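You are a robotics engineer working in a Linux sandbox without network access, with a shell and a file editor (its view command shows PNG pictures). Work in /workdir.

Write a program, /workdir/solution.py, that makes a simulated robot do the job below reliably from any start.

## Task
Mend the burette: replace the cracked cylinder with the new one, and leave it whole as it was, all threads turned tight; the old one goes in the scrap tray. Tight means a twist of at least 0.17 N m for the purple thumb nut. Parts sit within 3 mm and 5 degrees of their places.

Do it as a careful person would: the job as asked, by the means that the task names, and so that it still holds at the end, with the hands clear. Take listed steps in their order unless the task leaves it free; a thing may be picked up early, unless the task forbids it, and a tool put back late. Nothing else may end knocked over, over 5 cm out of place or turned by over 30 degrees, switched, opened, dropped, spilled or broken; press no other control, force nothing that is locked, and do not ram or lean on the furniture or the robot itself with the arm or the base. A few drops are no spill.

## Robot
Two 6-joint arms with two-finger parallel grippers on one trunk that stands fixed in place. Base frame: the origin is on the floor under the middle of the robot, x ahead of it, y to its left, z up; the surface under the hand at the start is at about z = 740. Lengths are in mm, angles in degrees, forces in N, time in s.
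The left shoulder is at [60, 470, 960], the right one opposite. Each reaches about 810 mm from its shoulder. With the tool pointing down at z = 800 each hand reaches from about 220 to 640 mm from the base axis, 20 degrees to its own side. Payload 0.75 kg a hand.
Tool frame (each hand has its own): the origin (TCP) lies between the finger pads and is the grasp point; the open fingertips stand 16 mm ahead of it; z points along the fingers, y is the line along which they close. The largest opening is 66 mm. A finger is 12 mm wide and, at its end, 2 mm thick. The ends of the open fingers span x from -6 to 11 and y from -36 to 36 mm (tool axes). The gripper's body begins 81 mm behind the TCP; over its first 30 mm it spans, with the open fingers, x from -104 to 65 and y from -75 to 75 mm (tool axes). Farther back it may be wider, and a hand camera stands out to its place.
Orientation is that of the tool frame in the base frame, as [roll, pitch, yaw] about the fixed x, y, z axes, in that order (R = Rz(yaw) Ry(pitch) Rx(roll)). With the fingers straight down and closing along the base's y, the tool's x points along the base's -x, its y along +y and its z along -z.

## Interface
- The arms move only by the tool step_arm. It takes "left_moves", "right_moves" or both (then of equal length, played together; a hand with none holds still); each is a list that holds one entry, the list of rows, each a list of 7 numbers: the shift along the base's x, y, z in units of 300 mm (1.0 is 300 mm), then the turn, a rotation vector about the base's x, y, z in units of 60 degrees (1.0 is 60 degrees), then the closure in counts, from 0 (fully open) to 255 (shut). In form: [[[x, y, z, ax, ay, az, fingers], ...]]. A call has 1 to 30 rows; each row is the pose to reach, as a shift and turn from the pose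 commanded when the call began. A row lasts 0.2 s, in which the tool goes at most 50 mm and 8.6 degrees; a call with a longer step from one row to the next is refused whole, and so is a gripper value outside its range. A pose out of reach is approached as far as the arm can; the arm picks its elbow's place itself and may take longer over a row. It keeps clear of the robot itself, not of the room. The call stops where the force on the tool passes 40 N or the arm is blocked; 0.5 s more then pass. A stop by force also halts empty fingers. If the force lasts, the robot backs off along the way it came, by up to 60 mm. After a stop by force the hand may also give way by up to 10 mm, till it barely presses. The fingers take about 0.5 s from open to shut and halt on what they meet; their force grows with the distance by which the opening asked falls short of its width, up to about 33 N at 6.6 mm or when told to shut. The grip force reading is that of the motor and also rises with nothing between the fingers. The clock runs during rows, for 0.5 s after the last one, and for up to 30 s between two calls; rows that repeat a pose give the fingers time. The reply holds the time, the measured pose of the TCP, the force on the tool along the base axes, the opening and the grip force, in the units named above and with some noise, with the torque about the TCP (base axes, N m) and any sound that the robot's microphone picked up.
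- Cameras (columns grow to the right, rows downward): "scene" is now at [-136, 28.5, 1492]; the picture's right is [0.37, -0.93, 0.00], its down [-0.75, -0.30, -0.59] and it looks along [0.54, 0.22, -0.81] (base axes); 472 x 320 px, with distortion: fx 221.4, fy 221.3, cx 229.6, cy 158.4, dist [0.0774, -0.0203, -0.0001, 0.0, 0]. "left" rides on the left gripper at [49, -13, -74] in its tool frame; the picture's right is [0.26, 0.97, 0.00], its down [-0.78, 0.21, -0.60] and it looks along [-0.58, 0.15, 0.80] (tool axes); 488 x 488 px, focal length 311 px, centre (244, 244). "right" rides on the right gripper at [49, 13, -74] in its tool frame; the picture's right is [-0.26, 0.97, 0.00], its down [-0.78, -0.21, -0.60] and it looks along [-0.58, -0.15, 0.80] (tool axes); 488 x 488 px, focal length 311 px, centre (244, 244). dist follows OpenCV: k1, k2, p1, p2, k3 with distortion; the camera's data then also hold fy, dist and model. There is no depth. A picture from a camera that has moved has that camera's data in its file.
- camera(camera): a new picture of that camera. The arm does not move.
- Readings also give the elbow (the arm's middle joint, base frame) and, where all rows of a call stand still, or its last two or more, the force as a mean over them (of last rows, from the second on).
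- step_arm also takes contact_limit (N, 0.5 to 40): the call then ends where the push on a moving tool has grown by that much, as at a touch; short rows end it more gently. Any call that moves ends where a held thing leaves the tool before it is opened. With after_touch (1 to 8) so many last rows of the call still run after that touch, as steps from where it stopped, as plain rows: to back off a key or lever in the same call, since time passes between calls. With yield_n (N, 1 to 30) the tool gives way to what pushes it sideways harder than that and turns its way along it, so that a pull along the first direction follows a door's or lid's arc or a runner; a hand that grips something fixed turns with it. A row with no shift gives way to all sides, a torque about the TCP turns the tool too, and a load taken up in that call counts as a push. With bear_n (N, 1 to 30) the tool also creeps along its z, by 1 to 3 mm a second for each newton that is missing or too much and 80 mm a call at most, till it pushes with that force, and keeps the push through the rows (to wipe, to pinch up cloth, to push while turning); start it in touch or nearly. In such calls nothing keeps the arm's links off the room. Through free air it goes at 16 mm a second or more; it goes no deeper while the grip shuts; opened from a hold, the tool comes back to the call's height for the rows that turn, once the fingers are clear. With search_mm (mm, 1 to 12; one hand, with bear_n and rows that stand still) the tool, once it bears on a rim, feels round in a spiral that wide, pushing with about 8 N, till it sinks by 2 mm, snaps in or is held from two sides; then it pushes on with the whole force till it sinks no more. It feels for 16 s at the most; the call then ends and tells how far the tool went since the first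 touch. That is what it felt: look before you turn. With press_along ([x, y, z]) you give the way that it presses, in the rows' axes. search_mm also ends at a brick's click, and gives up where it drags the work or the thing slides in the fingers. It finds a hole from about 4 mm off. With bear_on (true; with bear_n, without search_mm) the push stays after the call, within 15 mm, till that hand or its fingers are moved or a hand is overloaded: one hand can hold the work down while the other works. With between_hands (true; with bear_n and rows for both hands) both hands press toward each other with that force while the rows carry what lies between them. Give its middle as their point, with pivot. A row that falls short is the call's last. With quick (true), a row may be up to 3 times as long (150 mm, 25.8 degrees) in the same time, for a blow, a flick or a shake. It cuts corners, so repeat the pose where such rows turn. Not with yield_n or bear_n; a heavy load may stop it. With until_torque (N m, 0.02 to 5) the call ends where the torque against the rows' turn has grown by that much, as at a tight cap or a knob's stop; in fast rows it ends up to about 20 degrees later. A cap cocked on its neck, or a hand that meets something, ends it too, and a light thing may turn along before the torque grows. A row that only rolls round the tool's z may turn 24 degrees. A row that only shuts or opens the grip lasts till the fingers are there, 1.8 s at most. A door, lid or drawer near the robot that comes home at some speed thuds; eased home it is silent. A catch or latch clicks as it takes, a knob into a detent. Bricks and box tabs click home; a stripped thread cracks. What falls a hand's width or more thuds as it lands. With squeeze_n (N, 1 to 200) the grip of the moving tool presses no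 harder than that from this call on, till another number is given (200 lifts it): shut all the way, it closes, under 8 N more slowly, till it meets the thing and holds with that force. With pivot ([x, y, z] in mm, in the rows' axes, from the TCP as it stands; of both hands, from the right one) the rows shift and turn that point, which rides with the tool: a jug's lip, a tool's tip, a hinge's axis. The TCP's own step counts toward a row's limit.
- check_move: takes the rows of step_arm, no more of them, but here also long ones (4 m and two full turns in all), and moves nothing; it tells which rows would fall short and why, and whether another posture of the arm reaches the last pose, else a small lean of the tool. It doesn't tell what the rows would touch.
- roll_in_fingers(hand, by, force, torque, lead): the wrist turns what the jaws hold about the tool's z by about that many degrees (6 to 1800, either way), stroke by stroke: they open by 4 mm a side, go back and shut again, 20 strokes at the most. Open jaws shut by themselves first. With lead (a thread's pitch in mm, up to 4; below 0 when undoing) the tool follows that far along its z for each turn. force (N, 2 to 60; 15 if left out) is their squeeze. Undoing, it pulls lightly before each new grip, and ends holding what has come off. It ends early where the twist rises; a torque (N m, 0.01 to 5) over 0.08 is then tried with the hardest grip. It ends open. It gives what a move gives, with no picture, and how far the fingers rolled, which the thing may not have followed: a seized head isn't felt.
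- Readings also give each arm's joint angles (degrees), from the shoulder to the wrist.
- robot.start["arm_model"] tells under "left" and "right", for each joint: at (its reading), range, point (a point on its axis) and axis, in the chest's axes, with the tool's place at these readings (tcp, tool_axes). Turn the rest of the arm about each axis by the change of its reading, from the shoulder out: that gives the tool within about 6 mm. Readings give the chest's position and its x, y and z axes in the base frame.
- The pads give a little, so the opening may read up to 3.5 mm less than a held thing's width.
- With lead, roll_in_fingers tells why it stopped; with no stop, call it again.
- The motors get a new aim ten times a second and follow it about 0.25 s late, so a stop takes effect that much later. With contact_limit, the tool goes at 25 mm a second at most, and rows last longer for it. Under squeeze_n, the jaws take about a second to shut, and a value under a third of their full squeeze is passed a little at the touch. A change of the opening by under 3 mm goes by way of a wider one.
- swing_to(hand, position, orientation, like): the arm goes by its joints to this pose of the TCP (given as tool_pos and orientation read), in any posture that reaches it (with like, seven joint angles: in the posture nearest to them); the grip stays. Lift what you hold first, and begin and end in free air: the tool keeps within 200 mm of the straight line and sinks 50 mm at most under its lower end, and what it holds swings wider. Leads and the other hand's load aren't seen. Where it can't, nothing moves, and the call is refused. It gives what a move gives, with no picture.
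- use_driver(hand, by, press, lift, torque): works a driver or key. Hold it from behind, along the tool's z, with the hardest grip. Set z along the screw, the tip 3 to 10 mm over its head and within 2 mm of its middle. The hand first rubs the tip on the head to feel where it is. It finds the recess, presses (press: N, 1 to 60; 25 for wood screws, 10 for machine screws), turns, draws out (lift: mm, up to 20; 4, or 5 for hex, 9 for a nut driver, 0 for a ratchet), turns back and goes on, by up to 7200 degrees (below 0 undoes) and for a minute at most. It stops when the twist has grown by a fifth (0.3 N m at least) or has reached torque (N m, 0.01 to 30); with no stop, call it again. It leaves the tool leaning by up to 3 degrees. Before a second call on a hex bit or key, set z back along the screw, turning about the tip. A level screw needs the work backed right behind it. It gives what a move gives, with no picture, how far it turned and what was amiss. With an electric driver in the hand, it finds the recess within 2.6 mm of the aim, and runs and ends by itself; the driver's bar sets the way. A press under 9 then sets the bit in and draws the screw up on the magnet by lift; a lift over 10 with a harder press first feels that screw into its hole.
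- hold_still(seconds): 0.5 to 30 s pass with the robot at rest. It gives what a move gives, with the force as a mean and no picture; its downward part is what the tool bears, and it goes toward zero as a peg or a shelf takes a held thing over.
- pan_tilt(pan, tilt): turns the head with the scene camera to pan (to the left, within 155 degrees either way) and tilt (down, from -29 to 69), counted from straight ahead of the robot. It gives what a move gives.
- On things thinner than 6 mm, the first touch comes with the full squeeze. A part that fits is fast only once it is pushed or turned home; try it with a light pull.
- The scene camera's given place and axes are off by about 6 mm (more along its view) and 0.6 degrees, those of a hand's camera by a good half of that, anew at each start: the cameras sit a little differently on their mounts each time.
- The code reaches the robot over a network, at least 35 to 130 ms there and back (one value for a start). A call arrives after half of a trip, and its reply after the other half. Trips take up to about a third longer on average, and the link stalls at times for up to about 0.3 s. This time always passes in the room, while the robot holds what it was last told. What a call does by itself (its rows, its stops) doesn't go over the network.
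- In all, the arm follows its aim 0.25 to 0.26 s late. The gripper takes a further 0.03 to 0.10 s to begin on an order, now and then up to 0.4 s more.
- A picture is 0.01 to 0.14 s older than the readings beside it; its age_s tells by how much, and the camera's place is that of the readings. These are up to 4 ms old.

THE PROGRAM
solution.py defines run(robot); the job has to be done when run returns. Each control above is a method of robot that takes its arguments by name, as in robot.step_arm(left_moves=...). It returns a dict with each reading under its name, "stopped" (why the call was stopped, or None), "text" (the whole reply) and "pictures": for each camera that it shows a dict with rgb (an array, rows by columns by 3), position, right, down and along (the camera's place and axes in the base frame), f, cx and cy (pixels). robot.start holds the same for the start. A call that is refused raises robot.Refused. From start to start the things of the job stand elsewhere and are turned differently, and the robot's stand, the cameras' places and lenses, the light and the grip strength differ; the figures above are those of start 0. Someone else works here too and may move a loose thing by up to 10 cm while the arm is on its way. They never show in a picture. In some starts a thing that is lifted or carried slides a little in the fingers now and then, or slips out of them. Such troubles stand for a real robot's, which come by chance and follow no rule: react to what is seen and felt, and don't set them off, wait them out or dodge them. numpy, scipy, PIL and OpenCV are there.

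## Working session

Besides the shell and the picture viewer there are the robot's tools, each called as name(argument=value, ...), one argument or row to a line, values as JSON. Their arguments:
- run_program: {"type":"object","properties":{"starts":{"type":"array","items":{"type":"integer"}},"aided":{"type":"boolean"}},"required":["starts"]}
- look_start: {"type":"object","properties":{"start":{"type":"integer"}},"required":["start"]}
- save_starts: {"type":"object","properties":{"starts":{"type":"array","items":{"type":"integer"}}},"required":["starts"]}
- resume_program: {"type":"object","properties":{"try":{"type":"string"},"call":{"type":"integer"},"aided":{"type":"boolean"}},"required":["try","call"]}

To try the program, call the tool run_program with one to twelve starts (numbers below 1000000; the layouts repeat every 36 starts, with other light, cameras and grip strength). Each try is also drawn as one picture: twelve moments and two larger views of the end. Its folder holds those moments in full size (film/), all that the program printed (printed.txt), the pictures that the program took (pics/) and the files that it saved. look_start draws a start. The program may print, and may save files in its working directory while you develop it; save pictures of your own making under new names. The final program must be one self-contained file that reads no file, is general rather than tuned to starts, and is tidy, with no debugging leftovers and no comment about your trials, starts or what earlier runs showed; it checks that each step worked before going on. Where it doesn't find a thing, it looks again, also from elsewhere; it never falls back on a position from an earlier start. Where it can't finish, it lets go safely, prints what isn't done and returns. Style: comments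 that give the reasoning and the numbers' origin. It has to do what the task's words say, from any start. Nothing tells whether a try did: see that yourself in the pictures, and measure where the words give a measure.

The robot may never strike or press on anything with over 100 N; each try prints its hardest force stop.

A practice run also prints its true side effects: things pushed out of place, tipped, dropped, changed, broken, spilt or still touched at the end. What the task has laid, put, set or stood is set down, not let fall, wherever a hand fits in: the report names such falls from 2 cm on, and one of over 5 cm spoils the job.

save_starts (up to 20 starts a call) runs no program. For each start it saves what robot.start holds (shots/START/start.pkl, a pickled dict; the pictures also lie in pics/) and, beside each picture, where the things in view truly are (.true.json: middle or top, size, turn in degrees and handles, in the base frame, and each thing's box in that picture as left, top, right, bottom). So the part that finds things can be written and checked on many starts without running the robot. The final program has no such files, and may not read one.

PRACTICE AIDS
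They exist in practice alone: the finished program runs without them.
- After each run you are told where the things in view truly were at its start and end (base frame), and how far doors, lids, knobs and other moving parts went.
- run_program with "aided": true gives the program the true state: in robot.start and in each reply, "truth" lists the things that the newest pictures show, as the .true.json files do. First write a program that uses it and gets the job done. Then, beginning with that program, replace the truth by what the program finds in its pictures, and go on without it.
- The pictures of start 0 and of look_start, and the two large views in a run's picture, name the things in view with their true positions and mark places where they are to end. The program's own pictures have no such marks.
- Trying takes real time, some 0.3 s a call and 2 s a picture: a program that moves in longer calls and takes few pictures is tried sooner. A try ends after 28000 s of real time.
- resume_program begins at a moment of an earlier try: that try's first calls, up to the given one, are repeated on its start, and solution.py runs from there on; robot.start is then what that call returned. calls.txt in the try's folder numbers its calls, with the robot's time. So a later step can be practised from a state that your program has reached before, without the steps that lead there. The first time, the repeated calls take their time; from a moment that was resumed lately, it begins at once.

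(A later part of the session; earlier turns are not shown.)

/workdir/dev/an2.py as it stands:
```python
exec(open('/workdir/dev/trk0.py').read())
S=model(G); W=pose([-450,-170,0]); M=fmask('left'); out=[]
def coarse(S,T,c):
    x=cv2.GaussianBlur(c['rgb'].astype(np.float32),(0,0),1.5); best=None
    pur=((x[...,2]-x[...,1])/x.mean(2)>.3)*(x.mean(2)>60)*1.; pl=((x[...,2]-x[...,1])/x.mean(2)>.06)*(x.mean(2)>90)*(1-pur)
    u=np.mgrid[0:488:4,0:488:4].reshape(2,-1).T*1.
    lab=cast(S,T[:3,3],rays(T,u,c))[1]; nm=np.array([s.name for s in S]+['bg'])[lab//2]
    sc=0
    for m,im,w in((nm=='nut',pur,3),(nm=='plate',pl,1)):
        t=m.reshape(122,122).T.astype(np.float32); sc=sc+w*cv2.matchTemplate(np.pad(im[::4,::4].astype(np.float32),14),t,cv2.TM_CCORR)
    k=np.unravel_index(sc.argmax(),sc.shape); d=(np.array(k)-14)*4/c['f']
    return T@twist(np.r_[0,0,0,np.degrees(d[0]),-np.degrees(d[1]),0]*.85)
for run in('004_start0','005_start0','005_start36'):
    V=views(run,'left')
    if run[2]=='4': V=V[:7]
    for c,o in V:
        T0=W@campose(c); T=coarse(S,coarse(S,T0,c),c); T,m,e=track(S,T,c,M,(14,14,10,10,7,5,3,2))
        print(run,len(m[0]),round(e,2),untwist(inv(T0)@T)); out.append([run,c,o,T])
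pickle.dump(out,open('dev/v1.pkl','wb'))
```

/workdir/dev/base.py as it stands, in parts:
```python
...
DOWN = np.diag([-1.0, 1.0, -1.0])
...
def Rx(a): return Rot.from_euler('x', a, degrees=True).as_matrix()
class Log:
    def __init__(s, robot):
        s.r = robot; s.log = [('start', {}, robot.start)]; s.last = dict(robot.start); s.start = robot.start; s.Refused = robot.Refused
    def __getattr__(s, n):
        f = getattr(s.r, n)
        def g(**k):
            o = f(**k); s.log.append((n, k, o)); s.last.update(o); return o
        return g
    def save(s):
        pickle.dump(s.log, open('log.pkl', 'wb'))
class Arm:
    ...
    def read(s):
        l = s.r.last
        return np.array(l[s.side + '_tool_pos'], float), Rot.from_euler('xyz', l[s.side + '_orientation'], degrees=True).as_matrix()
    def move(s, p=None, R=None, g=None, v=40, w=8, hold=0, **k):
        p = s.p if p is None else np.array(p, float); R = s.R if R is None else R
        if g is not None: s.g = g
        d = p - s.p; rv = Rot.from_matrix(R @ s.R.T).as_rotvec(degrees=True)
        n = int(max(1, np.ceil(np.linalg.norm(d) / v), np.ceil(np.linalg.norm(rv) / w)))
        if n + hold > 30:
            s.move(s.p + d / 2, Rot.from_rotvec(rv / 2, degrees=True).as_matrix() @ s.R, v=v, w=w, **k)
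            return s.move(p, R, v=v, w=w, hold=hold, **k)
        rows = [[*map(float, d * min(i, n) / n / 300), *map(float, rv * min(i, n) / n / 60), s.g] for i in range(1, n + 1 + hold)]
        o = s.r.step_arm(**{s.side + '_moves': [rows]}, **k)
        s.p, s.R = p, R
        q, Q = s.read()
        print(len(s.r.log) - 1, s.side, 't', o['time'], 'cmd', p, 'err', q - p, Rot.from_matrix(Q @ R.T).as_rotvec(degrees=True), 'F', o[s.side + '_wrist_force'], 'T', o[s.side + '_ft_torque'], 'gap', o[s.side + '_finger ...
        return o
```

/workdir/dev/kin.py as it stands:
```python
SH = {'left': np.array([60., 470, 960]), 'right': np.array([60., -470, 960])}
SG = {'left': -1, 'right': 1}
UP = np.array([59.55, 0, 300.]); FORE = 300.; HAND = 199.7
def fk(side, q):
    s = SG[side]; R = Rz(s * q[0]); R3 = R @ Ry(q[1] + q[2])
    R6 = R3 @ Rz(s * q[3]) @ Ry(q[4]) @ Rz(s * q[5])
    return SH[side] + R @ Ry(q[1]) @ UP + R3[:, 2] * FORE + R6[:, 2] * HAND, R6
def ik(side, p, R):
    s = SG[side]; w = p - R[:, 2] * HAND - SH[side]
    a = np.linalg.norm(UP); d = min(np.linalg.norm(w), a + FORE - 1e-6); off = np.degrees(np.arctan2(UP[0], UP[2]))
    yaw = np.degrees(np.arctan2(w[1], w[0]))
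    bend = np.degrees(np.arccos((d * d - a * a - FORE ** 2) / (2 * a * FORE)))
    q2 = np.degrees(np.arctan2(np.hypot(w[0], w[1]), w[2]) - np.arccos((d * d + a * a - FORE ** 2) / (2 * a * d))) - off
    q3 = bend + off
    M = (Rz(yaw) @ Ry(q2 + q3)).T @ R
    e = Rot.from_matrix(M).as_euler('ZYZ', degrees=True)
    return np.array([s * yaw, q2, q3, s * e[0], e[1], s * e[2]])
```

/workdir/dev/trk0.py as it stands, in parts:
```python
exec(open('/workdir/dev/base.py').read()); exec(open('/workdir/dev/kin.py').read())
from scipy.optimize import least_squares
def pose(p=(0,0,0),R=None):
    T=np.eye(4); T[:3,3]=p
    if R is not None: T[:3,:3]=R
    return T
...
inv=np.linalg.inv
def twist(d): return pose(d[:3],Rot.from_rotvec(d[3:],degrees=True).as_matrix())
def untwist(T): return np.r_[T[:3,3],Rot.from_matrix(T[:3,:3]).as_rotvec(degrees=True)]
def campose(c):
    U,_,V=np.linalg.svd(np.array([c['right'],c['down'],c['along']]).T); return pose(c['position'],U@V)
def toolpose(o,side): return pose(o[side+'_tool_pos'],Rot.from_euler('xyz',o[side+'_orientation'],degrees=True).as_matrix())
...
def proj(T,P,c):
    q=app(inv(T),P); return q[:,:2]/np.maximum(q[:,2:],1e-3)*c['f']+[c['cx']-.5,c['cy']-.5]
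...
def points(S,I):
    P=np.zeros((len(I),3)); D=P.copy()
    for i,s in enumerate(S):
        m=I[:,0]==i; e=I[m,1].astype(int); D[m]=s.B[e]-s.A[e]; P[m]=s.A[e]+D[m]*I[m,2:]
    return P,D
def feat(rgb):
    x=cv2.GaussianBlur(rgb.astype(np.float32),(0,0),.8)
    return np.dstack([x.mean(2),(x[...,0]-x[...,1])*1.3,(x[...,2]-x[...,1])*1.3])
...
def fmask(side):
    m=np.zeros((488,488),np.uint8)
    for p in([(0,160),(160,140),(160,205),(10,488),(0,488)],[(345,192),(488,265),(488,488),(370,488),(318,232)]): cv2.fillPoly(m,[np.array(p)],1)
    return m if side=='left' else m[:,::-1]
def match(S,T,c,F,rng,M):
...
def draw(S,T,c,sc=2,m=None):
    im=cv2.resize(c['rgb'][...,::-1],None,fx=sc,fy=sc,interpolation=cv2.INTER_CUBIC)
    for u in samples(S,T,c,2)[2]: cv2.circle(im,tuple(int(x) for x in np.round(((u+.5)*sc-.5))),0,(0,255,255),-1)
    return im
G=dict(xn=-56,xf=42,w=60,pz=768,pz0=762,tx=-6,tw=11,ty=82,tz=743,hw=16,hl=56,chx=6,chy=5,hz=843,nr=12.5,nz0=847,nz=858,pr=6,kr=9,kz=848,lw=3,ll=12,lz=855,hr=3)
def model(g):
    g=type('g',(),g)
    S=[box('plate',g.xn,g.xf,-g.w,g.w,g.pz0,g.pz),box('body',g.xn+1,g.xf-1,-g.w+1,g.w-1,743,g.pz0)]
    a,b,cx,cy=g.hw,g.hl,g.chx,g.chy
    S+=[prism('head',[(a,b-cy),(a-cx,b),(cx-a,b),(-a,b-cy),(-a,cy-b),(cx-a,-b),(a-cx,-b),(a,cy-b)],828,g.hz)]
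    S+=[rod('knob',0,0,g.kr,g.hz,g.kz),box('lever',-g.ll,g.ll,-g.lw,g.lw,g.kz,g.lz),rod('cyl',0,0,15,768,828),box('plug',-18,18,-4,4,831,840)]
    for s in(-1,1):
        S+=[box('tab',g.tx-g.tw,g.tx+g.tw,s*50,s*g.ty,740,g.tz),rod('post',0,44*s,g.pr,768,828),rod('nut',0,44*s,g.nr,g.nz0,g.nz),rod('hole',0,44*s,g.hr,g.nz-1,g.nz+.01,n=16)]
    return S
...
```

```bash
cd /workdir; cat > dev/an3.py <<'E'
exec(open('/workdir/dev/trk0.py').read())
V=pickle.load(open('dev/v1.pkl','rb')); M=fmask('left')
def ba(V,G,keys,rng,model=model):
    obs=[match(model(G),v[3],v[1],feat(v[1]['rgb']),rng,M) for v in V]
    for it in range(4):
        S=model(G); Sk=[model({**G,k:G[k]+.01}) for k in keys]; nk=len(keys)
        H=np.eye(nk+6*len(V))*1e-2; b=np.zeros(len(H)); H[:nk,:nk]+=np.eye(nk)*.3; es=[]
        for i,(v,(I,_,uv,n,lab)) in enumerate(zip(V,obs)):
            f=lambda T,S:((proj(T,points(S,I)[0],v[1])-uv)*n).sum(1)
            r=f(v[3],S); J=np.zeros((len(r),len(H)))
            for k in range(nk): J[:,k]=(f(v[3],Sk[k])-r)/.01
            for k in range(6): J[:,nk+6*i+k]=(f(v[3]@twist(np.eye(6)[k]*.01),S)-r)/.01
            w=1/(1+(r/(rng/5))**2); H+=J.T@(J*w[:,None]); b+=J.T@(w*r); es.append(np.median(abs(r)))
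        d=-np.linalg.solve(H,b)
        for k,x in zip(keys,d): G[k]+=x
        for i,v in enumerate(V): v[3]=v[3]@twist(d[nk+6*i:nk+6*i+6])
    print({k:round(float(G[k]),2) for k in keys},np.array(es))
if __name__=='__main__':
    good=[V[i] for i in(11,12,13,18,20,21,28,29,30,35,36,37,38)]
    for r in(5,4,3): ba(good,G,'xn xf w tx tw ty hw hl chx chy nr lw ll'.split(),r)
    good+=[V[5],V[6]]
    for r in(10,7,5,4,3): ba(good,G,'xn xf w tx tw ty hw hl chx chy nr lw ll pz0 nz0 pr'.split(),r)
    print(G); pickle.dump((V,G),open('dev/v2.pkl','wb'))
    cv2.imwrite('dev/m.png',np.hstack([draw(model(G),V[i][3],V[i][1],2)[:,100:900] for i in(6,11)]))
E
time python3 dev/an3.py | cut -c1-330
```

```text
{'xn': -55.66, 'xf': 42.06, 'w': 61.85, 'tx': -5.59, 'tw': 9.73, 'ty': 82.39, 'hw': 17.97, 'hl': 56.04, 'chx': 7.17, 'chy': 4.5, 'nr': 12.57, 'lw': 3.17, 'll': 11.59} [0.19 0.17 0.2  0.15 0.18 0.32 0.22 0.16 0.2  0.14 0.34 0.22 0.23]
{'xn': -55.5, 'xf': 40.23, 'w': 62.57, 'tx': -5.68, 'tw': 9.48, 'ty': 81.77, 'hw': 17.94, 'hl': 55.92, 'chx': 6.47, 'chy': 4.49, 'nr': 12.56, 'lw': 3.16, 'll': 11.57} [0.17 0.14 0.15 0.14 0.18 0.24 0.21 0.13 0.16 0.15 0.4  0.2  0.2 ]
{'xn': -55.47, 'xf': 40.56, 'w': 62.66, 'tx': -6.03, 'tw': 9.44, 'ty': 81.61, 'hw': 17.93, 'hl': 55.88, 'chx': 6.14, 'chy': 4.56, 'nr': 12.55, 'lw': 3.11, 'll': 11.55} [0.15 0.14 0.13 0.15 0.14 0.23 0.17 0.13 0.15 0.14 0.32 0.13 0.17]
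{'xn': -55.91, 'xf': 34.73, 'w': 62.84, 'tx': -4.81, 'tw': 7.15, 'ty': 81.97, 'hw': 17.97, 'hl': 55.88, 'chx': 5.6, 'chy': 4.94, 'nr': 12.56, 'lw': 3.26, 'll': 11.54, 'pz0': 760.68, 'nz0': 847.09, 'pr': 6.31} [0.23 0.17 0.22 0.25 0.19 0.31 0.24 0.17 0.24 0.25 0.42 0.24 0.3  0.97 1.06]
{'xn': -55.77, 'xf': 37.17, 'w': 62.61, 'tx': -4.61, 'tw': 7.28, 'ty': 81.88, 'hw': 17.94, 'hl': 55.83, 'chx': 5.47, 'chy': 5.22, 'nr': 12.55, 'lw': 3.24, 'll': 11.52, 'pz0': 760.46, 'nz0': 847.13, 'pr': 6.3} [0.18 0.15 0.19 0.16 0.18 0.26 0.19 0.15 0.22 0.19 0.22 0.2  0.26 0.86 0.98]
{'xn': -55.68, 'xf': 34.82, 'w': 62.55, 'tx': -4.59, 'tw': 7.24, 'ty': 81.81, 'hw': 17.93, 'hl': 55.82, 'chx': 5.39, 'chy': 5.4, 'nr': 12.55, 'lw': 3.19, 'll': 11.53, 'pz0': 760.37, 'nz0': 847.13, 'pr': 6.32} [0.16 0.14 0.16 0.14 0.17 0.25 0.19 0.15 0.2  0.16 0.2  0.16 0.23 0.79 0.76]
{'xn': -55.61, 'xf': 35.65, 'w': 62.57, 'tx': -4.56, 'tw': 7.23, 'ty': 81.73, 'hw': 17.93, 'hl': 55.83, 'chx': 5.25, 'chy': 5.57, 'nr': 12.55, 'lw': 3.14, 'll': 11.54, 'pz0': 760.38, 'nz0': 847.18, 'pr': 6.3} [0.17 0.13 0.15 0.15 0.16 0.23 0.18 0.14 0.17 0.14 0.17 0.15 0.19 0.57 0.63]
{'xn': -55.59, 'xf': 34.99, 'w': 62.55, 'tx': -4.55, 'tw': 7.24, 'ty': 81.73, 'hw': 17.93, 'hl': 55.85, 'chx': 5.14, 'chy': 5.76, 'nr': 12.56, 'lw': 3.09, 'll': 11.54, 'pz0': 760.45, 'nz0': 847.14, 'pr': 6.33} [0.14 0.11 0.13 0.15 0.15 0.21 0.16 0.11 0.16 0.13 0.14 0.15 0.18 0.39 0.55]
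{'xn': np.float64(-55.59493701637883), 'xf': np.float64(34.98672570465193), 'w': np.float64(62.549168574494836), 'pz': 768, 'pz0': np.float64(760.4549474111624), 'tx': np.float64(-4.553877838767846), 'tw': np.float64(7.241044640184853), 'ty': np.float64(81.73127510720293), 'tz': 743, 'hw': np.float64(17.934086035560032), 'hl': n
real	0m8.362s
user	0m12.594s
sys	0m0.367s
```

View /workdir/dev/m.png

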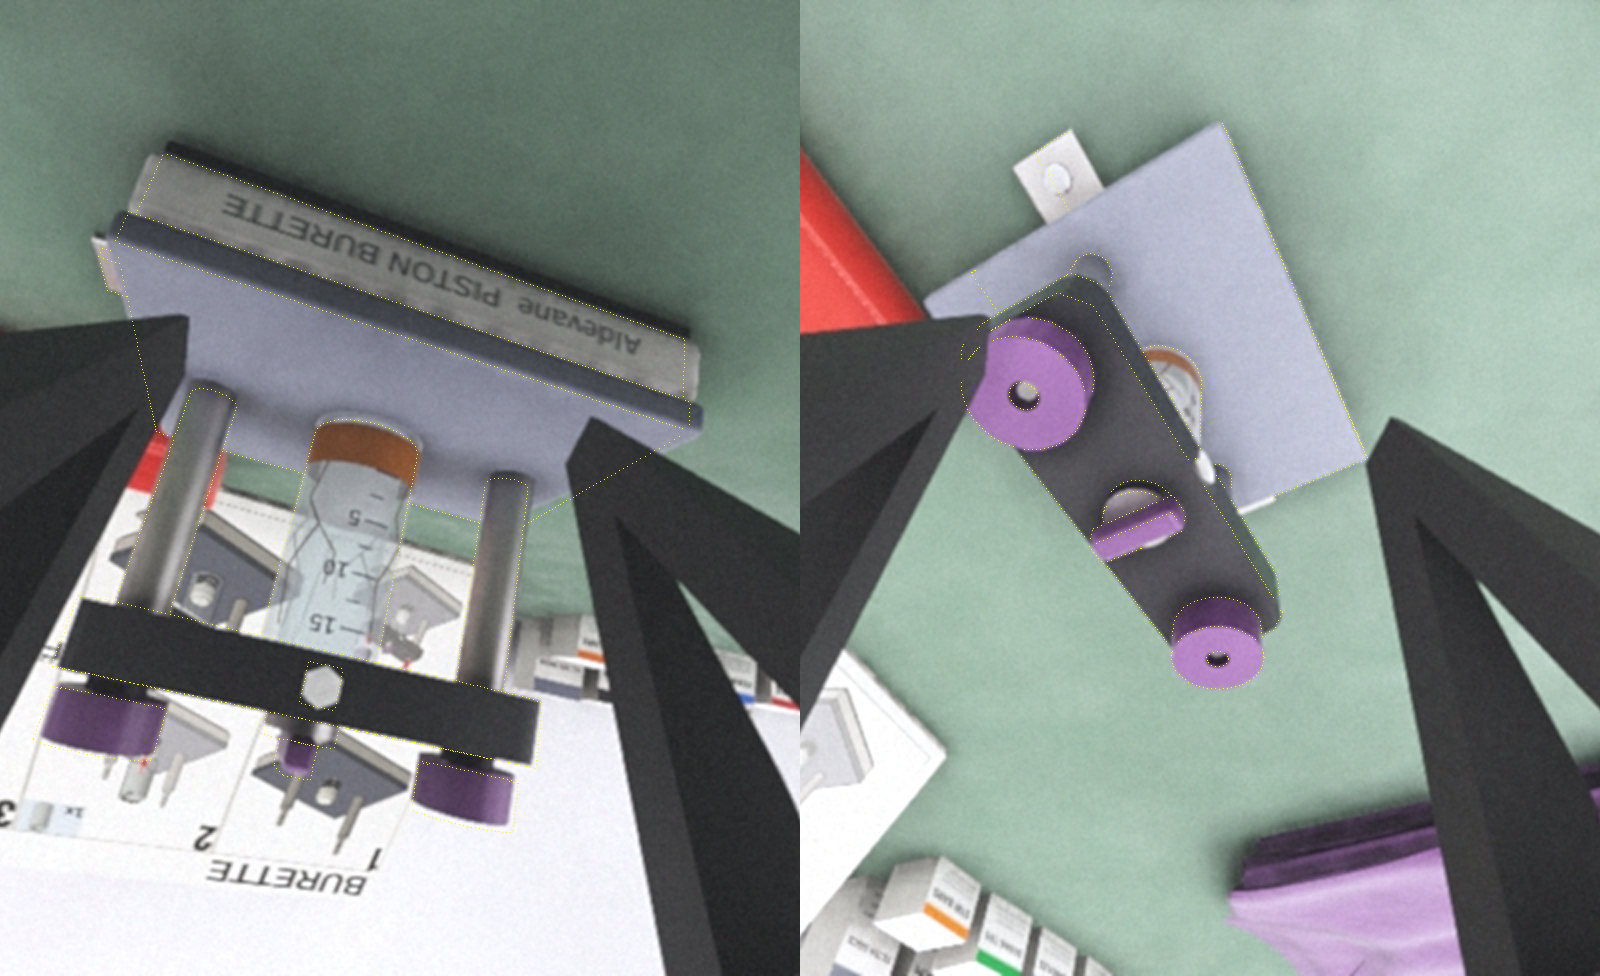

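```bash
cd /workdir; sed -i "s/^G=dict.*/G=dict(xn=-55.5,xf=55.5,w=62.5,pz=768,pz0=760.5,tx=0,tw=11,ty=82,tz=743,hw=18,hl=56,chx=5,chy=5.5,hz=843,nr=12.5,nz0=847,nz=858,pr=6.3,kr=8,kz=848,lw=3,ll=11.5,lz=855,hr=3,bi=0.5,bz=744,hz0=828)/; s/box('body',g.xn+1,g.xf-1,-g.w+1,g.w-1,743,g.pz0)/box('body',g.xn+g.bi,g.xf-g.bi,-g.w+g.bi,g.w-g.bi,g.bz,g.pz0)/; s/828,g.hz)\]/g.hz0,g.hz)]/; s/box('plug',-18,18/box('plug',-20,20/" dev/trk0.py; python3 dev/an2.py >/dev/null; cat > dev/an4.py <<'E'
__name__='x'; exec(open('/workdir/dev/an3.py').read())
for r in(5,4,3,2): ba(V,G,'xn xf w tx tw ty tz hw hl chx chy nr lw ll lz kr kz pz0 nz0 pr bi bz hr pz hz hz0'.split(),r)
W=pose([-450,-170,0])
for run,c,o,T in V:
    Tt=toolpose(o,'left'); X=inv(Tt)@campose(c); Tr=inv(W)@T@inv(X)
    print(run,np.delete(o['left_joint angles'],2),'dp',Tr[:3,3]-Tt[:3,3],'rot',untwist(Tr@inv(Tt))[3:])
print(X.round(4).tolist())
pickle.dump((V,G),open('dev/v2.pkl','wb'))
E
python3 dev/an4.py | tail -44
```

```text
{'xn': -55.8, 'xf': 55.88, 'w': 63.01, 'tx': 0.01, 'tw': 11.71, 'ty': 81.91, 'tz': 742.84, 'hw': 17.98, 'hl': 55.95, 'chx': 5.38, 'chy': 5.44, 'nr': 12.54, 'lw': 3.21, 'll': 11.5, 'lz': 854.11, 'kr': 9.13, 'kz': 847.63, 'pz0': 760.72, 'nz0': 847.1, 'pr': 6.38, 'bi': 1.17, 'bz': 745.1, 'hr': 3.1, 'pz': 766.85, 'hz': 842.95, 'hz0': 828.26} [0.12 0.12 0.12 0.16 0.2  0.26 0.23 0.12 0.12 0.11 0.15 0.15 0.13 0.15 0.1  0.11 0.16 0.17 0.13 0.15 0.13 0.17 0.14 0.14 0.28 0.12 0.14 0.16 0.17 0.12 0.15 0.13 0.12 0.15 0.15 0.13 0.16 0.17 0.16
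 0.13 0.14]
004_start0 [38.7 -0.1 85.8  0.  95.  38.6] dp [-4.11 -5.24  2.64] rot [-3.4   0.41  1.18]
004_start0 [43.  22.6 80.1  0.  78.1 42.9] dp [-3.93 -4.98  2.77] rot [-3.26  0.59  1.9 ]
004_start0 [39.2 27.1 81.6  0.  71.2 39. ] dp [-2.97 -4.75  3.1 ] rot [-3.18  0.31  2.25]
004_start0 [33.4 27.1 85.4  0.  68.7 33.2] dp [-2.44 -4.03  2.68] rot [-3.13 -0.23  2.39]
004_start0 [44.7 20.1 96.2  0.  65.6 44.6] dp [-3.77 -5.36  3.04] rot [-3.06  0.45  2.48]
004_start0 [ 53.2  23.8 112.7 -29.1  34.2  76.7] dp [-6.54 -3.14  1.05] rot [-3.    1.35  2.77]
004_start0 [ 58.   26.5 117.8 -73.1  34.4 120.7] dp [-9.12  1.71 -3.28] rot [-2.48  2.71  2.61]
005_start0 [38.7 -0.1 85.8  0.  95.  38.6] dp [-4.11 -5.24  2.64] rot [-3.4   0.41  1.18]
005_start0 [41.1 19.5 83.   0.1 77.8 41.1] dp [-3.74 -4.84  3.38] rot [-3.25  0.51  1.94]
005_start0 [40.7 24.7 87.7  0.1 66.9 40.6] dp [-3.08 -4.92  2.69] rot [-3.14  0.33  2.4 ]
005_start0 [43.5 26.9 70.9 -0.5 82.5 88.4] dp [-3.11 -6.13  2.9 ] rot [-3.28  0.71  1.76]
005_start0 [42.7 30.2 78.4 -0.5 71.1 87.7] dp [-2.52 -5.94  2.69] rot [-3.19  0.51  2.28]
005_start0 [ 42.4  36.   55.8  -1.1  89.2 131.9] dp [-1.52 -5.52  2.78] rot [-3.5   0.63  1.47]
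005_start0 [ 41.8  36.4  67.4  -1.1  76.7 131.9] dp [-1.41 -5.52  2.69] rot [-3.45  0.55  2.  ]
005_start0 [41.4 21.6 81.7  0.  77.9 41.4] dp [-3.69 -5.02  3.17] rot [-3.2   0.5   1.97]
005_start0 [40.6 24.8 87.5  0.1 67.1 40.5] dp [-3.02 -4.83  2.74] rot [-3.18  0.37  2.33]
005_start0 [36.5 19.6 85.8  0.7 77.  -8.7] dp [-2.9  -3.38  3.02] rot [-3.3   0.07  2.07]
005_start0 [36.6 23.5 89.5  0.6 66.7 -8.7] dp [-2.46 -3.32  2.51] rot [-3.19 -0.04  2.45]
005_start0 [ 32.3  23.7  78.4   1.   80.4 -57.8] dp [-1.58 -1.84  2.68] rot [-3.42 -0.36  1.97]
005_start0 [ 32.9  26.8  84.1   1.   69.7 -57.4] dp [-1.08 -1.92  2.56] rot [-3.31 -0.39  2.38]
005_start0 [  32.    30.8   64.6    0.5   86.4 -102.9] dp [-0.32 -1.57  2.07] rot [-3.62 -0.31  1.69]
005_start0 [  32.9   32.9   73.9    0.5   74.5 -102. ] dp [ 0.08 -1.97  2.19] rot [-3.52 -0.34  2.25]
005_start0 [  34.    38.9   50.4   -0.2   92.4 -145.6] dp [ 0.06 -2.69  2.44] rot [-3.67 -0.17  1.34]
005_start0 [  34.6   38.8   63.5   -0.2   79.  -145.3] dp [ 0.59 -2.85  2.37] rot [-3.61 -0.12  1.99]
005_start36 [32.4 -5.8 94.9  0.  91.4 32.2] dp [-5.82 -4.7  -0.94] rot [-3.65  0.04  0.75]
005_start36 [41.4 20.  82.2  0.  78.2 41.5] dp [-6.22 -3.3  -0.93] rot [-3.68  0.41  1.36]
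005_start36 [40.8 25.1 87.3  0.  67.2 40.9] dp [-5.48 -3.28 -0.96] rot [-3.61  0.33  1.81]
005_start36 [43.7 27.3 70.7 -0.7 82.4 88.5] dp [-6.02 -5.1  -0.74] rot [-3.56  0.38  1.2 ]
005_start36 [42.7 30.5 78.1 -0.8 71.3 87.7] dp [-5.34 -4.74 -1.09] rot [-3.47  0.18  1.69]
005_start36 [ 42.4  36.1  55.7  -0.9  89.2 132.1] dp [-4.41 -4.88 -1.12] rot [-3.52  0.2   0.86]
005_start36 [ 41.6  36.7  67.3  -0.9  76.4 131.9] dp [-3.92 -5.36 -1.06] rot [-3.49  0.09  1.44]
005_start36 [41.5 21.9 81.5 -0.1 78.  41.7] dp [-6.29 -3.43 -0.58] rot [-3.66  0.38  1.41]
005_start36 [40.8 25.1 87.3  0.  67.2 40.9] dp [-5.61 -3.37 -1.19] rot [-3.58  0.3   1.85]
005_start36 [36.6 19.8 85.5  0.5 77.2 -8.6] dp [-4.56 -1.7  -1.15] rot [-3.62  0.32  1.49]
005_start36 [36.7 23.4 89.4  0.5 66.9 -8.6] dp [-4.06 -1.48 -1.22] rot [-3.55  0.19  1.84]
005_start36 [ 32.5  23.6  78.5   0.8  80.2 -57.7] dp [-3.05 -0.66 -1.34] rot [-3.53  0.02  1.41]
005_start36 [ 33.   26.8  84.1   0.9  69.5 -57.4] dp [-2.2  -0.92 -1.49] rot [-3.36 -0.02  1.78]
005_start36 [  31.9   31.    64.3    0.6   86.3 -103. ] dp [-1.48 -0.98 -1.38] rot [-3.41 -0.03  1.08]
005_start36 [  32.9   33.2   73.1    0.6   74.8 -102.1] dp [-0.97 -1.27 -1.55] rot [-3.29 -0.02  1.6 ]
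005_start36 [  34.1   39.7   49.5    0.1   92.8 -145.4] dp [-1.29 -2.56 -1.35] rot [-3.32 -0.11  0.81]
005_start36 [  34.8   39.2   63.6    0.1   79.  -145.1] dp [-0.75 -2.81 -1.45] rot [-3.22 -0.02  1.4 ]
[[0.2557, -0.7753, -0.5775, 49.2191], [0.9668, 0.2053, 0.1524, -11.6813], [0.0004, -0.5973, 0.802, -73.7393], [0.0, 0.0, 0.0, 1.0]]
```

```bash
cd /workdir; cat > dev/an5.py <<'E'
exec(open('/workdir/dev/trk0.py').read())
V,G=pickle.load(open('dev/v2.pkl','rb')); W=pose([-450,-170,0])
for st in('t0','36'):
    U=[v for v in V if v[0].endswith(st)]
    Q=[ik('left',toolpose(v[2],'left')[:3,3],toolpose(v[2],'left')[:3,:3]) for v in U]
    Xs=[inv(toolpose(v[2],'left'))@campose(v[1]) for v in U]; X=Xs[0]
    print(untwist(X),np.std([untwist(inv(X)@x) for x in Xs],0))
    Q=[ik('left',(campose(v[1])@inv(X))[:3,3],(campose(v[1])@inv(X))[:3,:3]) for v in U]
    for mode in(0,1,2):
        def res(x):
            r=[]
            for q,v in zip(Q,U):
                d=x[:6].copy()
                if mode>=1:
                    g3=np.sin(np.radians(q[1]+q[2])); d[1]+=x[12]*(np.sin(np.radians(q[1]+11))*1.4+g3); d[2]+=x[13]*g3
                T=W@pose(x[14:17]*(mode==2))@pose(*fk('left',q+d))@twist(x[6:12])@X; r+=list(untwist(inv(T@inv(X))@v[3]@inv(X))/[.2,.2,.2,.07,.07,.07])
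            return np.r_[r,x/np.r_[[3]*6,2,2,2,.3,.3,.3,.5,.5,3,3,3]]
        s=least_squares(res,np.zeros(17)); print(mode,s.x,np.std(s.fun[:-17].reshape(-1,6),0)*[.2,.2,.2,.07,.07,.07])
for s in range(6):
    d=pickle.load(open(f'shots/{s}/start.pkl','rb'))
    print([untwist(inv(toolpose(d,k))@campose(d['pictures'][k])) for k in('left','right')])
E
python3 dev/an5.py
```

```text
[ 49.72 -12.37 -73.76 -31.12 -24.01  72.44] [0.82 0.75 0.49 0.07 0.07 0.05]
0 [-0.63 -1.09  1.38  2.84 -2.17  0.65  1.69 -0.85 -0.6  -0.13  0.05 -0.01  0.    0.    0.    0.    0.  ] [0.63 1.02 0.9  0.11 0.09 0.07]
1 [-0.66 -1.84  1.1   2.89 -2.33  0.61  1.7  -0.82 -1.05 -0.19  0.09 -0.01  0.41  0.44  0.    0.    0.  ] [0.73 0.83 0.56 0.12 0.1  0.06]
2 [-0.62  0.22 -0.66  2.91 -1.91  0.65  1.61 -0.62 -2.14 -0.19  0.09 -0.01 -0.03  0.43 -4.91  4.3   0.4 ] [0.23 0.31 0.28 0.07 0.1  0.05]
[ 47.92 -14.2  -73.56 -31.12 -24.03  72.4 ] [0.98 0.58 0.46 0.03 0.05 0.03]
0 [-0.65 -1.52  2.08  2.93 -2.38  0.04  2.   -0.06  3.41  0.25 -0.01 -0.    0.    0.    0.    0.    0.  ] [0.83 0.99 1.31 0.14 0.11 0.05]
1 [-0.66 -3.02  2.3   2.92 -2.13  0.04  1.98 -0.05  5.63  0.21  0.08 -0.    0.71 -0.37  0.    0.    0.  ] [0.94 0.92 0.57 0.15 0.16 0.04]
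2 [-0.68  0.47 -0.56  2.92 -1.65  0.05  2.14  0.14  1.57  0.23  0.01 -0.   -0.13 -0.   -7.51  5.27 -0.73] [0.14 0.21 0.22 0.04 0.05 0.05]
[array([ 49.72, -12.37, -73.76, -31.12, -24.01,  72.44]), array([ 49.22,  12.66, -74.84, -25.73, -33.37, 100.76])]
[array([ 47.59, -13.09, -73.43, -31.11, -24.04,  72.51]), array([ 48.09,  12.82, -74.49, -25.61, -33.39, 100.82])]
[array([ 48.42, -11.73, -73.52, -31.3 , -24.  ,  72.35]), array([ 48.73,  13.37, -74.55, -25.82, -33.36, 100.75])]
[array([ 47.57, -12.02, -73.68, -31.12, -24.01,  72.28]), array([ 48.29,  13.32, -74.69, -25.67, -33.46, 100.71])]
[array([ 48.99, -11.99, -73.51, -31.12, -24.01,  72.4 ]), array([ 48.7 ,  13.55, -74.67, -25.71, -33.44, 100.72])]
[array([ 47.96, -12.94, -73.37, -31.07, -23.98,  72.42]), array([ 48.09,  12.92, -74.19, -25.59, -33.45, 100.78])]
```

```bash
cd /workdir; cat > dev/an6.py <<'E'
exec(open('/workdir/dev/trk0.py').read())
def jac(side,q):
    T=pose(*fk(side,q)); J=[]
    for k in range(6):
        U=pose(*fk(side,q+np.eye(6)[k]*.01)); J.append(np.r_[(U[:3,3]-T[:3,3])/1000,np.radians(untwist(U@inv(T))[3:])]/np.radians(.01))
    return np.array(J).T
if __name__=='__main__':
  log=pickle.load(open('runs/005_start0/log.pkl','rb'))
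  for side,rng in(('right',[1,3,5,7,9,11,13,15,40,41,42,43,44,80,81,82]),('left',range(56,86))):
    for i in rng:
        o=log[i][2]; T=toolpose(o,side); q=ik(side,T[:3,3],T[:3,:3])
        print(i,o['time'],T[:3,3],q,jac(side,q).T@np.r_[o[side+'_wrist_force'],o[side+'_ft_torque']])
E
python3 dev/an6.py
```

```text
1 2.0 [ 300.2 -300.  1045.6] [ 35.16 -11.54 105.47   0.19  87.03  35.05] [ 0.11 -0.5  -3.32 -0.03 -1.75 -0.01]Traceback (most recent call last):
  File "/workdir/dev/an6.py", line 11, in <module>
    o=log[i][2]; T=toolpose(o,side); q=ik(side,T[:3,3],T[:3,:3])
                   ~~~~~~~~^^^^^^^^
  File "<string>", line 13, in toolpose
KeyError: 'right_tool_pos'
```

```bash
cd /workdir; sed -i 's/\[1,3,5,7,9,11,13,15,40/[1,2,4,6,8,10,12,40/' dev/an6.py; python3 dev/an6.py
```

```text
1 2.0 [ 300.2 -300.  1045.6] [ 35.16 -11.54 105.47   0.19  87.03  35.05] [ 0.11 -0.5  -3.32 -0.03 -1.75 -0.01]
2 3.9 [ 300.1 -301.8 1045.2] [ 34.9  -11.65 105.66   0.16  87.1   34.89] [ 0.2  -0.01 -2.97  0.07 -1.84  0.  ]
4 5.4 [ 299.9 -302.  1045.1] [ 34.89 -11.7  105.73   0.16  87.08  34.88] [ 0.32  0.13 -2.53  0.15 -1.69  0.  ]
6 7.8 [ 299.7 -302.2 1045. ] [ 34.88 -11.75 105.8    0.16  87.06  34.87] [ 0.08  0.1  -2.52  0.   -1.62  0.03]
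8 9.3 [ 299.6 -302.3 1044.9] [ 34.88 -11.78 105.84   0.16  87.04  34.86] [ 0.1   0.07 -2.28 -0.   -1.43 -0.02]
10 11.7 [ 299.3 -302.3 1044.9] [ 34.86 -11.86 105.93   0.24  86.98  34.84] [ 0.1   0.62 -1.78  0.02 -1.49  0.01]
12 13.3 [ 299.2 -302.3 1045. ] [ 34.87 -11.88 105.92   0.24  87.    34.85] [ 0.25  0.38 -1.31  0.12 -1.04  0.01]
40 44.8 [ 298.4 -302.8 1046.5] [ 34.84 -12.26 106.01   0.29  87.02  34.92] [ 0.3   0.4  -0.18  0.19 -0.35  0.03]
41 45.6 [ 298.4 -302.8 1046.5] [ 34.84 -12.26 106.01   0.29  87.02  34.92] [ 0.01  0.18 -0.36 -0.01 -0.35  0.02]
42 46.5 [ 298.4 -302.8 1046.6] [ 34.88 -12.31 106.04   0.24  86.96  34.97] [-0.03  0.14 -0.56 -0.04 -0.46  0.02]
43 47.3 [ 298.4 -302.8 1046.6] [ 34.88 -12.31 106.04   0.24  86.96  34.97] [-0.01  0.36 -0.61 -0.03 -0.64  0.  ]
44 48.1 [ 298.4 -302.8 1046.6] [ 34.88 -12.31 106.04   0.24  86.96  34.97] [-0.04  0.18 -0.44 -0.06 -0.4   0.02]
80 77.9 [ 298.2 -303.3 1047.4] [ 34.81 -12.49 106.07   0.26  86.98  34.79] [ 0.13  0.09 -0.53  0.15 -0.4   0.06]
81 78.7 [ 298.2 -303.4 1047.4] [ 34.79 -12.51 106.08   0.26  86.98  34.78] [ 0.    0.25 -0.07 -0.   -0.23 -0.01]
82 79.5 [ 298.2 -303.4 1047.4] [ 34.79 -12.51 106.08   0.26  86.98  34.78] [ 0.12  0.13 -0.26  0.04 -0.24  0.01]
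56 58.0 [451.1 132.4 936.1] [40.81 35.88 60.33 -0.03 85.42 41.5 ] [-0.51  2.23  1.9  -0.26  0.49 -0.05]
57 58.8 [450.4 130.6 936. ] [40.98 35.87 60.37  0.05 85.18 41.47] [ 0.15 -0.77 -3.57 -0.01 -2.7   0.02]
58 59.6 [449.4 129.4 936.4] [41.13 35.81 60.39  0.13 85.15 41.41] [-0.38  0.3  -1.36 -0.31 -1.33 -0.07]
59 60.4 [449.7 128.9 936.1] [41.17 35.77 60.52  0.07 84.85 41.46] [ 0.09 -1.13 -4.32 -0.07 -3.19 -0.04]
60 61.2 [449.2 128.7 936.1] [41.25 35.76 60.53 -0.   84.91 41.44] [-0.56  0.29 -0.94 -0.15 -1.18  0.02]
61 62.1 [449.1 128.7 936.1] [41.26 35.75 60.56 -0.01 84.9  41.35] [-0.06 -0.53 -2.    0.1  -1.47  0.07]
62 62.9 [448.9 128.4 936.1] [41.24 35.76 60.53  0.14 84.92 41.42] [ 0.11 -0.6  -1.11 -0.06 -0.7   0.01]
63 63.8 [448.6 128.8 936.2] [41.23 35.76 60.51  0.13 85.08 41.41] [ 0.12  1.53  2.87  0.04  1.66 -0.  ]
64 64.6 [448.6 128.8 936.2] [41.23 35.76 60.51  0.13 85.08 41.41] [-0.09  0.11  1.44 -0.08  1.33 -0.04]
65 65.4 [448.5 128.7 936.2] [41.25 35.76 60.52  0.13 85.08 41.33] [ 0.3   0.23  0.85  0.09  0.55 -0.02]
66 66.2 [448.5 128.9 936.2] [41.26 35.78 60.47  0.05 85.16 41.45] [-0.41 -1.49 -3.   -0.07 -1.79 -0.01]
67 67.0 [448.8 128.8 936. ] [41.27 35.8  60.49 -0.01 85.06 41.47] [-0.14  0.65  0.24  0.05 -0.3  -0.01]
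68 68.0 [447.9 129.2 936.1] [41.28 35.75 60.56  0.05 85.25 41.47] [-0.1   0.63  0.2  -0.04 -0.03 -0.05]
69 68.8 [448.2 128.9 936.2] [41.31 35.79 60.47 -0.02 85.23 41.5 ] [ 0.03  1.11  0.8  -0.01  0.12  0.01]
70 69.6 [448.  129.  936.6] [41.29 35.79 60.4   0.05 85.38 41.48] [0.11 2.96 3.37 0.05 1.34 0.02]
71 70.5 [448.5 129.  935.4] [41.31 35.78 60.63 -0.09 85.   41.51] [-0.26 -1.16 -4.84 -0.02 -3.65 -0.03]
72 71.3 [448.3 129.1 935.4] [41.31 35.73 60.72 -0.09 84.96 41.51] [-0.28  0.3  -1.95 -0.02 -2.09 -0.03]
73 72.1 [447.7 129.5 936.1] [41.33 35.66 60.72 -0.09 85.18 41.53] [-0.38  2.69  1.78 -0.06  0.02 -0.01]
74 72.9 [447.9 129.3 936.5] [41.33 35.59 60.75 -0.09 85.07 41.53] [-0.53  2.04 -0.01 -0.22 -1.05 -0.02]
75 73.8 [447.7 129.2 937.2] [41.35 35.68 60.48 -0.09 85.4  41.55] [-0.14  2.92  1.21 -0.11 -0.59 -0.03]
76 74.6 [448.4 128.5 942.6] [41.31 35.   60.61  0.03 85.03 41.51] [-0.34 -0.52 -4.47 -0.23 -3.63 -0.04]
77 75.4 [448.9 128.1 942.7] [41.33 34.97 60.64 -0.03 84.81 41.53] [-0.05 -1.29 -5.33 -0.13 -4.01 -0.01]
78 76.2 [448.1 128.7 943. ] [41.32 34.9  60.7   0.03 85.04 41.51] [ 0.05 -0.05 -1.9   0.   -1.64 -0.02]
79 77.1 [448.6 128.3 943.1] [41.31 34.93 60.62  0.04 84.94 41.51] [-0.09 -1.09 -4.09 -0.02 -2.99  0.01]
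80 77.9 [448.5 128.8 943.3] [41.31 35.01 60.46 -0.04 85.24 41.51] [-0.28  2.12  3.   -0.03  1.44 -0.01]
81 78.7 [448.5 128.7 943.5] [41.34 34.96 60.51 -0.11 85.17 41.55] [-0.03  1.07  1.36  0.06  0.76 -0.04]
82 79.5 [449.  128.2 943.4] [41.34 34.89 60.64 -0.09 84.82 41.55] [ 0.01 -1.68 -3.39  0.07 -2.04  0.01]
83 80.4 [448.3 128.8 942.4] [41.32 34.87 60.87 -0.03 84.83 41.52] [ 0.28 -1.94 -3.49  0.08 -2.12 -0.02]
84 81.2 [447.2 129.9 940.5] [41.32 34.9  61.18 -0.06 84.9  41.52] [-0.15 -1.95 -3.36 -0.07 -1.92 -0.01]
85 82.0 [445.9 130.8 938. ] [41.35 34.95 61.59 -0.09 84.87 41.55] [-0.43 -2.02 -3.71 -0.16 -2.23 -0.02]
```

```bash
cd /workdir; python3 - <<'E'
s=open('dev/base.py').read()
s=s.replace("        print(len(s.r.log)","        dbg(len(s.r.log)")
s=s.replace("class Log:","def dbg(*a):\n    with open('dbg.txt', 'a') as f: print(*a, file=f)\nclass Log:")
open('dev/base.py','w').write(s)
E
cat > dev/e3.py <<'E'
def run(robot):
    r = Log(robot)
    try:
        L = Arm(r, 'left'); Rr = Arm(r, 'right')
        c = np.array([*[t for t in r.start['truth'] if t['name'] == 'valve head'][0]['centre'][:2], 0])
        for A, B, s in ((Rr, L, -1), (L, Rr, 1)):
            B.move([300, -s * 300, 1040], DOWN)
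            A.move([340, c[1] + s * 40, 900], DOWN, hold=2)
            for g in (0, 130, 215):
                A.move(g=g, hold=3); r.camera(camera=A.side)
            A.move(g=0)
        L.move([400, 130, 900], DOWN, hold=2)
        dbg('ramp', len(r.log))
        for k in [*range(1, 25), *range(23, -1, -1)]:
            L.move([400, 130, 900 - 2 * k])
        for v in (1.5, 1.5, 4, 4, 10, 10):
            dbg('v', v)
            L.move([400, 130, 860], v=v, hold=1)
            L.move([400, 130, 900], v=v, hold=1)
    finally:
        r.save()
E
cat dev/base.py dev/kin.py dev/e3.py > solution.py
```

```text
(no output)
```

run_program(
  starts=[1,19,25,33,15,16],
  aided=true,
)

```text
start 1: the program ran to its end; ended at 104 s after 79 calls; force stops 0; side effects: none; picture: runs/006_start1/film.png
truly, at the start (base frame, mm): new cylinder middle [362.0, -96.0, 770.0], turned -20.0 degrees; valve head middle [450.0, 20.0, 841.0], turned -90.0 degrees; purple thumb nut middle [450.0, 64.0, 850.0], turned -90.0 degrees; purple thumb nut middle [450.0, -24.0, 850.0], turned -90.0 degrees; cracked cylinder middle [450.0, 20.0, 798.0], turned -90.0 degrees; scrap top [530.0, -177.0, 744.0], turned 166.0 degrees; scrap tray middle [530.0, -177.0, 754.0], turned 166.0 degrees
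truly, at the end (base frame, mm): new cylinder middle [362.0, -96.0, 770.0], turned -20.0 degrees; valve head middle [450.0, 20.0, 841.0], turned -90.0 degrees; purple thumb nut middle [450.0, 64.0, 850.0], turned -90.0 degrees; purple thumb nut middle [450.0, -24.0, 850.0], turned -90.0 degrees; cracked cylinder middle [450.0, 20.0, 798.0], turned -90.0 degrees; scrap top [530.0, -177.0, 744.0], turned 166.0 degrees; scrap tray middle [530.0, -177.0, 754.0], turned 166.0 degrees; folded purple works t-shirt middle [457.0, 505.0, 769.0], turned -89.0 degrees; folded purple works t-shirt middle [452.0, 507.0, 749.0], turned -91.0 degrees; burette leaflet middle [774.0, -17.0, 873.0], turned -89.0 degrees

start 19: the program ran to its end; ended at 102 s after 79 calls; force stops 0; side effects: none; picture: runs/006_start19/film.png
truly, at the start (base frame, mm): new cylinder middle [478.0, -234.0, 770.0], turned 153.0 degrees; valve head middle [450.0, 20.0, 841.0], turned -90.0 degrees; purple thumb nut middle [450.0, 64.0, 850.0], turned -90.0 degrees; purple thumb nut middle [450.0, -24.0, 850.0], turned -90.0 degrees; cracked cylinder middle [450.0, 20.0, 798.0], turned -90.0 degrees; scrap top [480.0, -134.0, 744.0], turned 71.0 degrees; scrap tray middle [480.0, -134.0, 754.0], turned 71.0 degrees
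truly, at the end (base frame, mm): new cylinder middle [478.0, -234.0, 770.0], turned 153.0 degrees; valve head middle [450.0, 20.0, 841.0], turned -90.0 degrees; purple thumb nut middle [450.0, 64.0, 850.0], turned -90.0 degrees; purple thumb nut middle [450.0, -24.0, 850.0], turned -90.0 degrees; cracked cylinder middle [450.0, 20.0, 798.0], turned -90.0 degrees; scrap top [480.0, -134.0, 744.0], turned 71.0 degrees; scrap tray middle [480.0, -134.0, 754.0], turned 71.0 degrees; burette leaflet middle [727.0, -19.0, 873.0], turned -70.0 degrees; folded purple works t-shirt middle [457.0, 505.0, 769.0], turned -89.0 degrees; folded purple works t-shirt middle [452.0, 507.0, 749.0], turned -91.0 degrees

start 25: the program ran to its end; ended at 106 s after 79 calls; force stops 0; side effects: none; picture: runs/006_start25/film.png
truly, at the start (base frame, mm): new cylinder middle [559.0, -136.0, 770.0], turned 12.0 degrees; valve head middle [450.0, 20.0, 841.0], turned -90.0 degrees; purple thumb nut middle [450.0, 64.0, 850.0], turned -90.0 degrees; purple thumb nut middle [450.0, -24.0, 850.0], turned -90.0 degrees; cracked cylinder middle [450.0, 20.0, 798.0], turned -90.0 degrees; scrap top [350.0, -160.0, 744.0], turned -90.0 degrees; scrap tray middle [350.0, -160.0, 754.0], turned -90.0 degrees
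truly, at the end (base frame, mm): new cylinder middle [559.0, -136.0, 770.0], turned 12.0 degrees; valve head middle [450.0, 20.0, 841.0], turned -90.0 degrees; purple thumb nut middle [450.0, 64.0, 850.0], turned -90.0 degrees; purple thumb nut middle [450.0, -24.0, 850.0], turned -90.0 degrees; cracked cylinder middle [450.0, 20.0, 798.0], turned -90.0 degrees; scrap top [350.0, -160.0, 744.0], turned -90.0 degrees; scrap tray middle [350.0, -160.0, 754.0], turned -90.0 degrees; burette leaflet middle [740.0, -26.0, 873.0], turned -100.0 degrees; folded purple works t-shirt middle [457.0, 505.0, 769.0], turned -89.0 degrees; folded purple works t-shirt middle [452.0, 507.0, 749.0], turned -91.0 degrees

start 33: the program ran to its end; ended at 104 s after 79 calls; force stops 0; side effects: none; picture: runs/006_start33/film.png
truly, at the start (base frame, mm): new cylinder middle [500.0, -185.0, 770.0], turned 85.0 degrees; valve head middle [450.0, 20.0, 841.0], turned -90.0 degrees; purple thumb nut middle [450.0, 64.0, 850.0], turned -90.0 degrees; purple thumb nut middle [450.0, -24.0, 850.0], turned -90.0 degrees; cracked cylinder middle [450.0, 20.0, 798.0], turned -90.0 degrees; scrap top [383.0, -129.0, 744.0], turned 76.0 degrees; scrap tray middle [383.0, -129.0, 754.0], turned 76.0 degrees
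truly, at the end (base frame, mm): new cylinder middle [500.0, -185.0, 770.0], turned 85.0 degrees; valve head middle [450.0, 20.0, 841.0], turned -90.0 degrees; purple thumb nut middle [450.0, 64.0, 850.0], turned -90.0 degrees; purple thumb nut middle [450.0, -24.0, 850.0], turned -90.0 degrees; cracked cylinder middle [450.0, 20.0, 798.0], turned -90.0 degrees; scrap top [383.0, -129.0, 744.0], turned 76.0 degrees; scrap tray middle [383.0, -129.0, 754.0], turned 76.0 degrees; folded purple works t-shirt middle [457.0, 505.0, 769.0], turned -89.0 degrees; folded purple works t-shirt middle [452.0, 507.0, 749.0], turned -91.0 degrees; burette leaflet middle [780.0, -24.0, 873.0], turned -83.0 degrees

start 15: the program ran to its end; ended at 102 s after 79 calls; force stops 0; side effects: none; picture: runs/006_start15/film.png
truly, at the start (base frame, mm): new cylinder middle [536.0, -98.0, 770.0], turned -139.0 degrees; valve head middle [450.0, 70.0, 841.0], turned -90.0 degrees; purple thumb nut middle [450.0, 114.0, 850.0], turned -90.0 degrees; purple thumb nut middle [450.0, 26.0, 850.0], turned -90.0 degrees; cracked cylinder middle [450.0, 70.0, 798.0], turned -90.0 degrees; scrap top [377.0, -55.0, 744.0], turned -43.0 degrees; scrap tray middle [377.0, -55.0, 754.0], turned -43.0 degrees
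truly, at the end (base frame, mm): new cylinder middle [536.0, -98.0, 770.0], turned -139.0 degrees; valve head middle [450.0, 70.0, 841.0], turned -90.0 degrees; purple thumb nut middle [450.0, 114.0, 850.0], turned -90.0 degrees; purple thumb nut middle [450.0, 26.0, 850.0], turned -90.0 degrees; cracked cylinder middle [450.0, 70.0, 798.0], turned -90.0 degrees; scrap top [377.0, -55.0, 744.0], turned -43.0 degrees; scrap tray middle [377.0, -55.0, 754.0], turned -43.0 degrees; burette leaflet middle [753.0, 57.0, 873.0], turned -81.0 degrees; folded purple works t-shirt middle [457.0, 555.0, 769.0], turned -89.0 degrees; folded purple works t-shirt middle [452.0, 557.0, 749.0], turned -91.0 degrees

start 16: the program ran to its end; ended at 101 s after 79 calls; force stops 0; side effects: none; picture: runs/006_start16/film.png
truly, at the start (base frame, mm): new cylinder middle [431.0, -48.0, 770.0], turned 137.0 degrees; valve head middle [450.0, 70.0, 841.0], turned -90.0 degrees; purple thumb nut middle [450.0, 114.0, 850.0], turned -90.0 degrees; purple thumb nut middle [450.0, 26.0, 850.0], turned -90.0 degrees; cracked cylinder middle [450.0, 70.0, 798.0], turned -90.0 degrees; scrap top [529.0, -112.0, 744.0], turned -97.0 degrees; scrap tray middle [529.0, -112.0, 754.0], turned -97.0 degrees; burette leaflet middle [749.0, 91.0, 873.0], turned -98.0 degrees; folded purple works t-shirt middle [457.0, 555.0, 769.0], turned -89.0 degrees
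truly, at the end (base frame, mm): new cylinder middle [431.0, -48.0, 770.0], turned 137.0 degrees; valve head middle [450.0, 70.0, 841.0], turned -90.0 degrees; purple thumb nut middle [450.0, 114.0, 850.0], turned -90.0 degrees; purple thumb nut middle [450.0, 26.0, 850.0], turned -90.0 degrees; cracked cylinder middle [450.0, 70.0, 798.0], turned -90.0 degrees; scrap top [529.0, -112.0, 744.0], turned -97.0 degrees; scrap tray middle [529.0, -112.0, 754.0], turned -97.0 degrees; burette leaflet middle [749.0, 91.0, 873.0], turned -98.0 degrees; folded purple works t-shirt middle [457.0, 555.0, 769.0], turned -89.0 degrees; folded purple works t-shirt middle [452.0, 557.0, 749.0], turned -91.0 degrees
```

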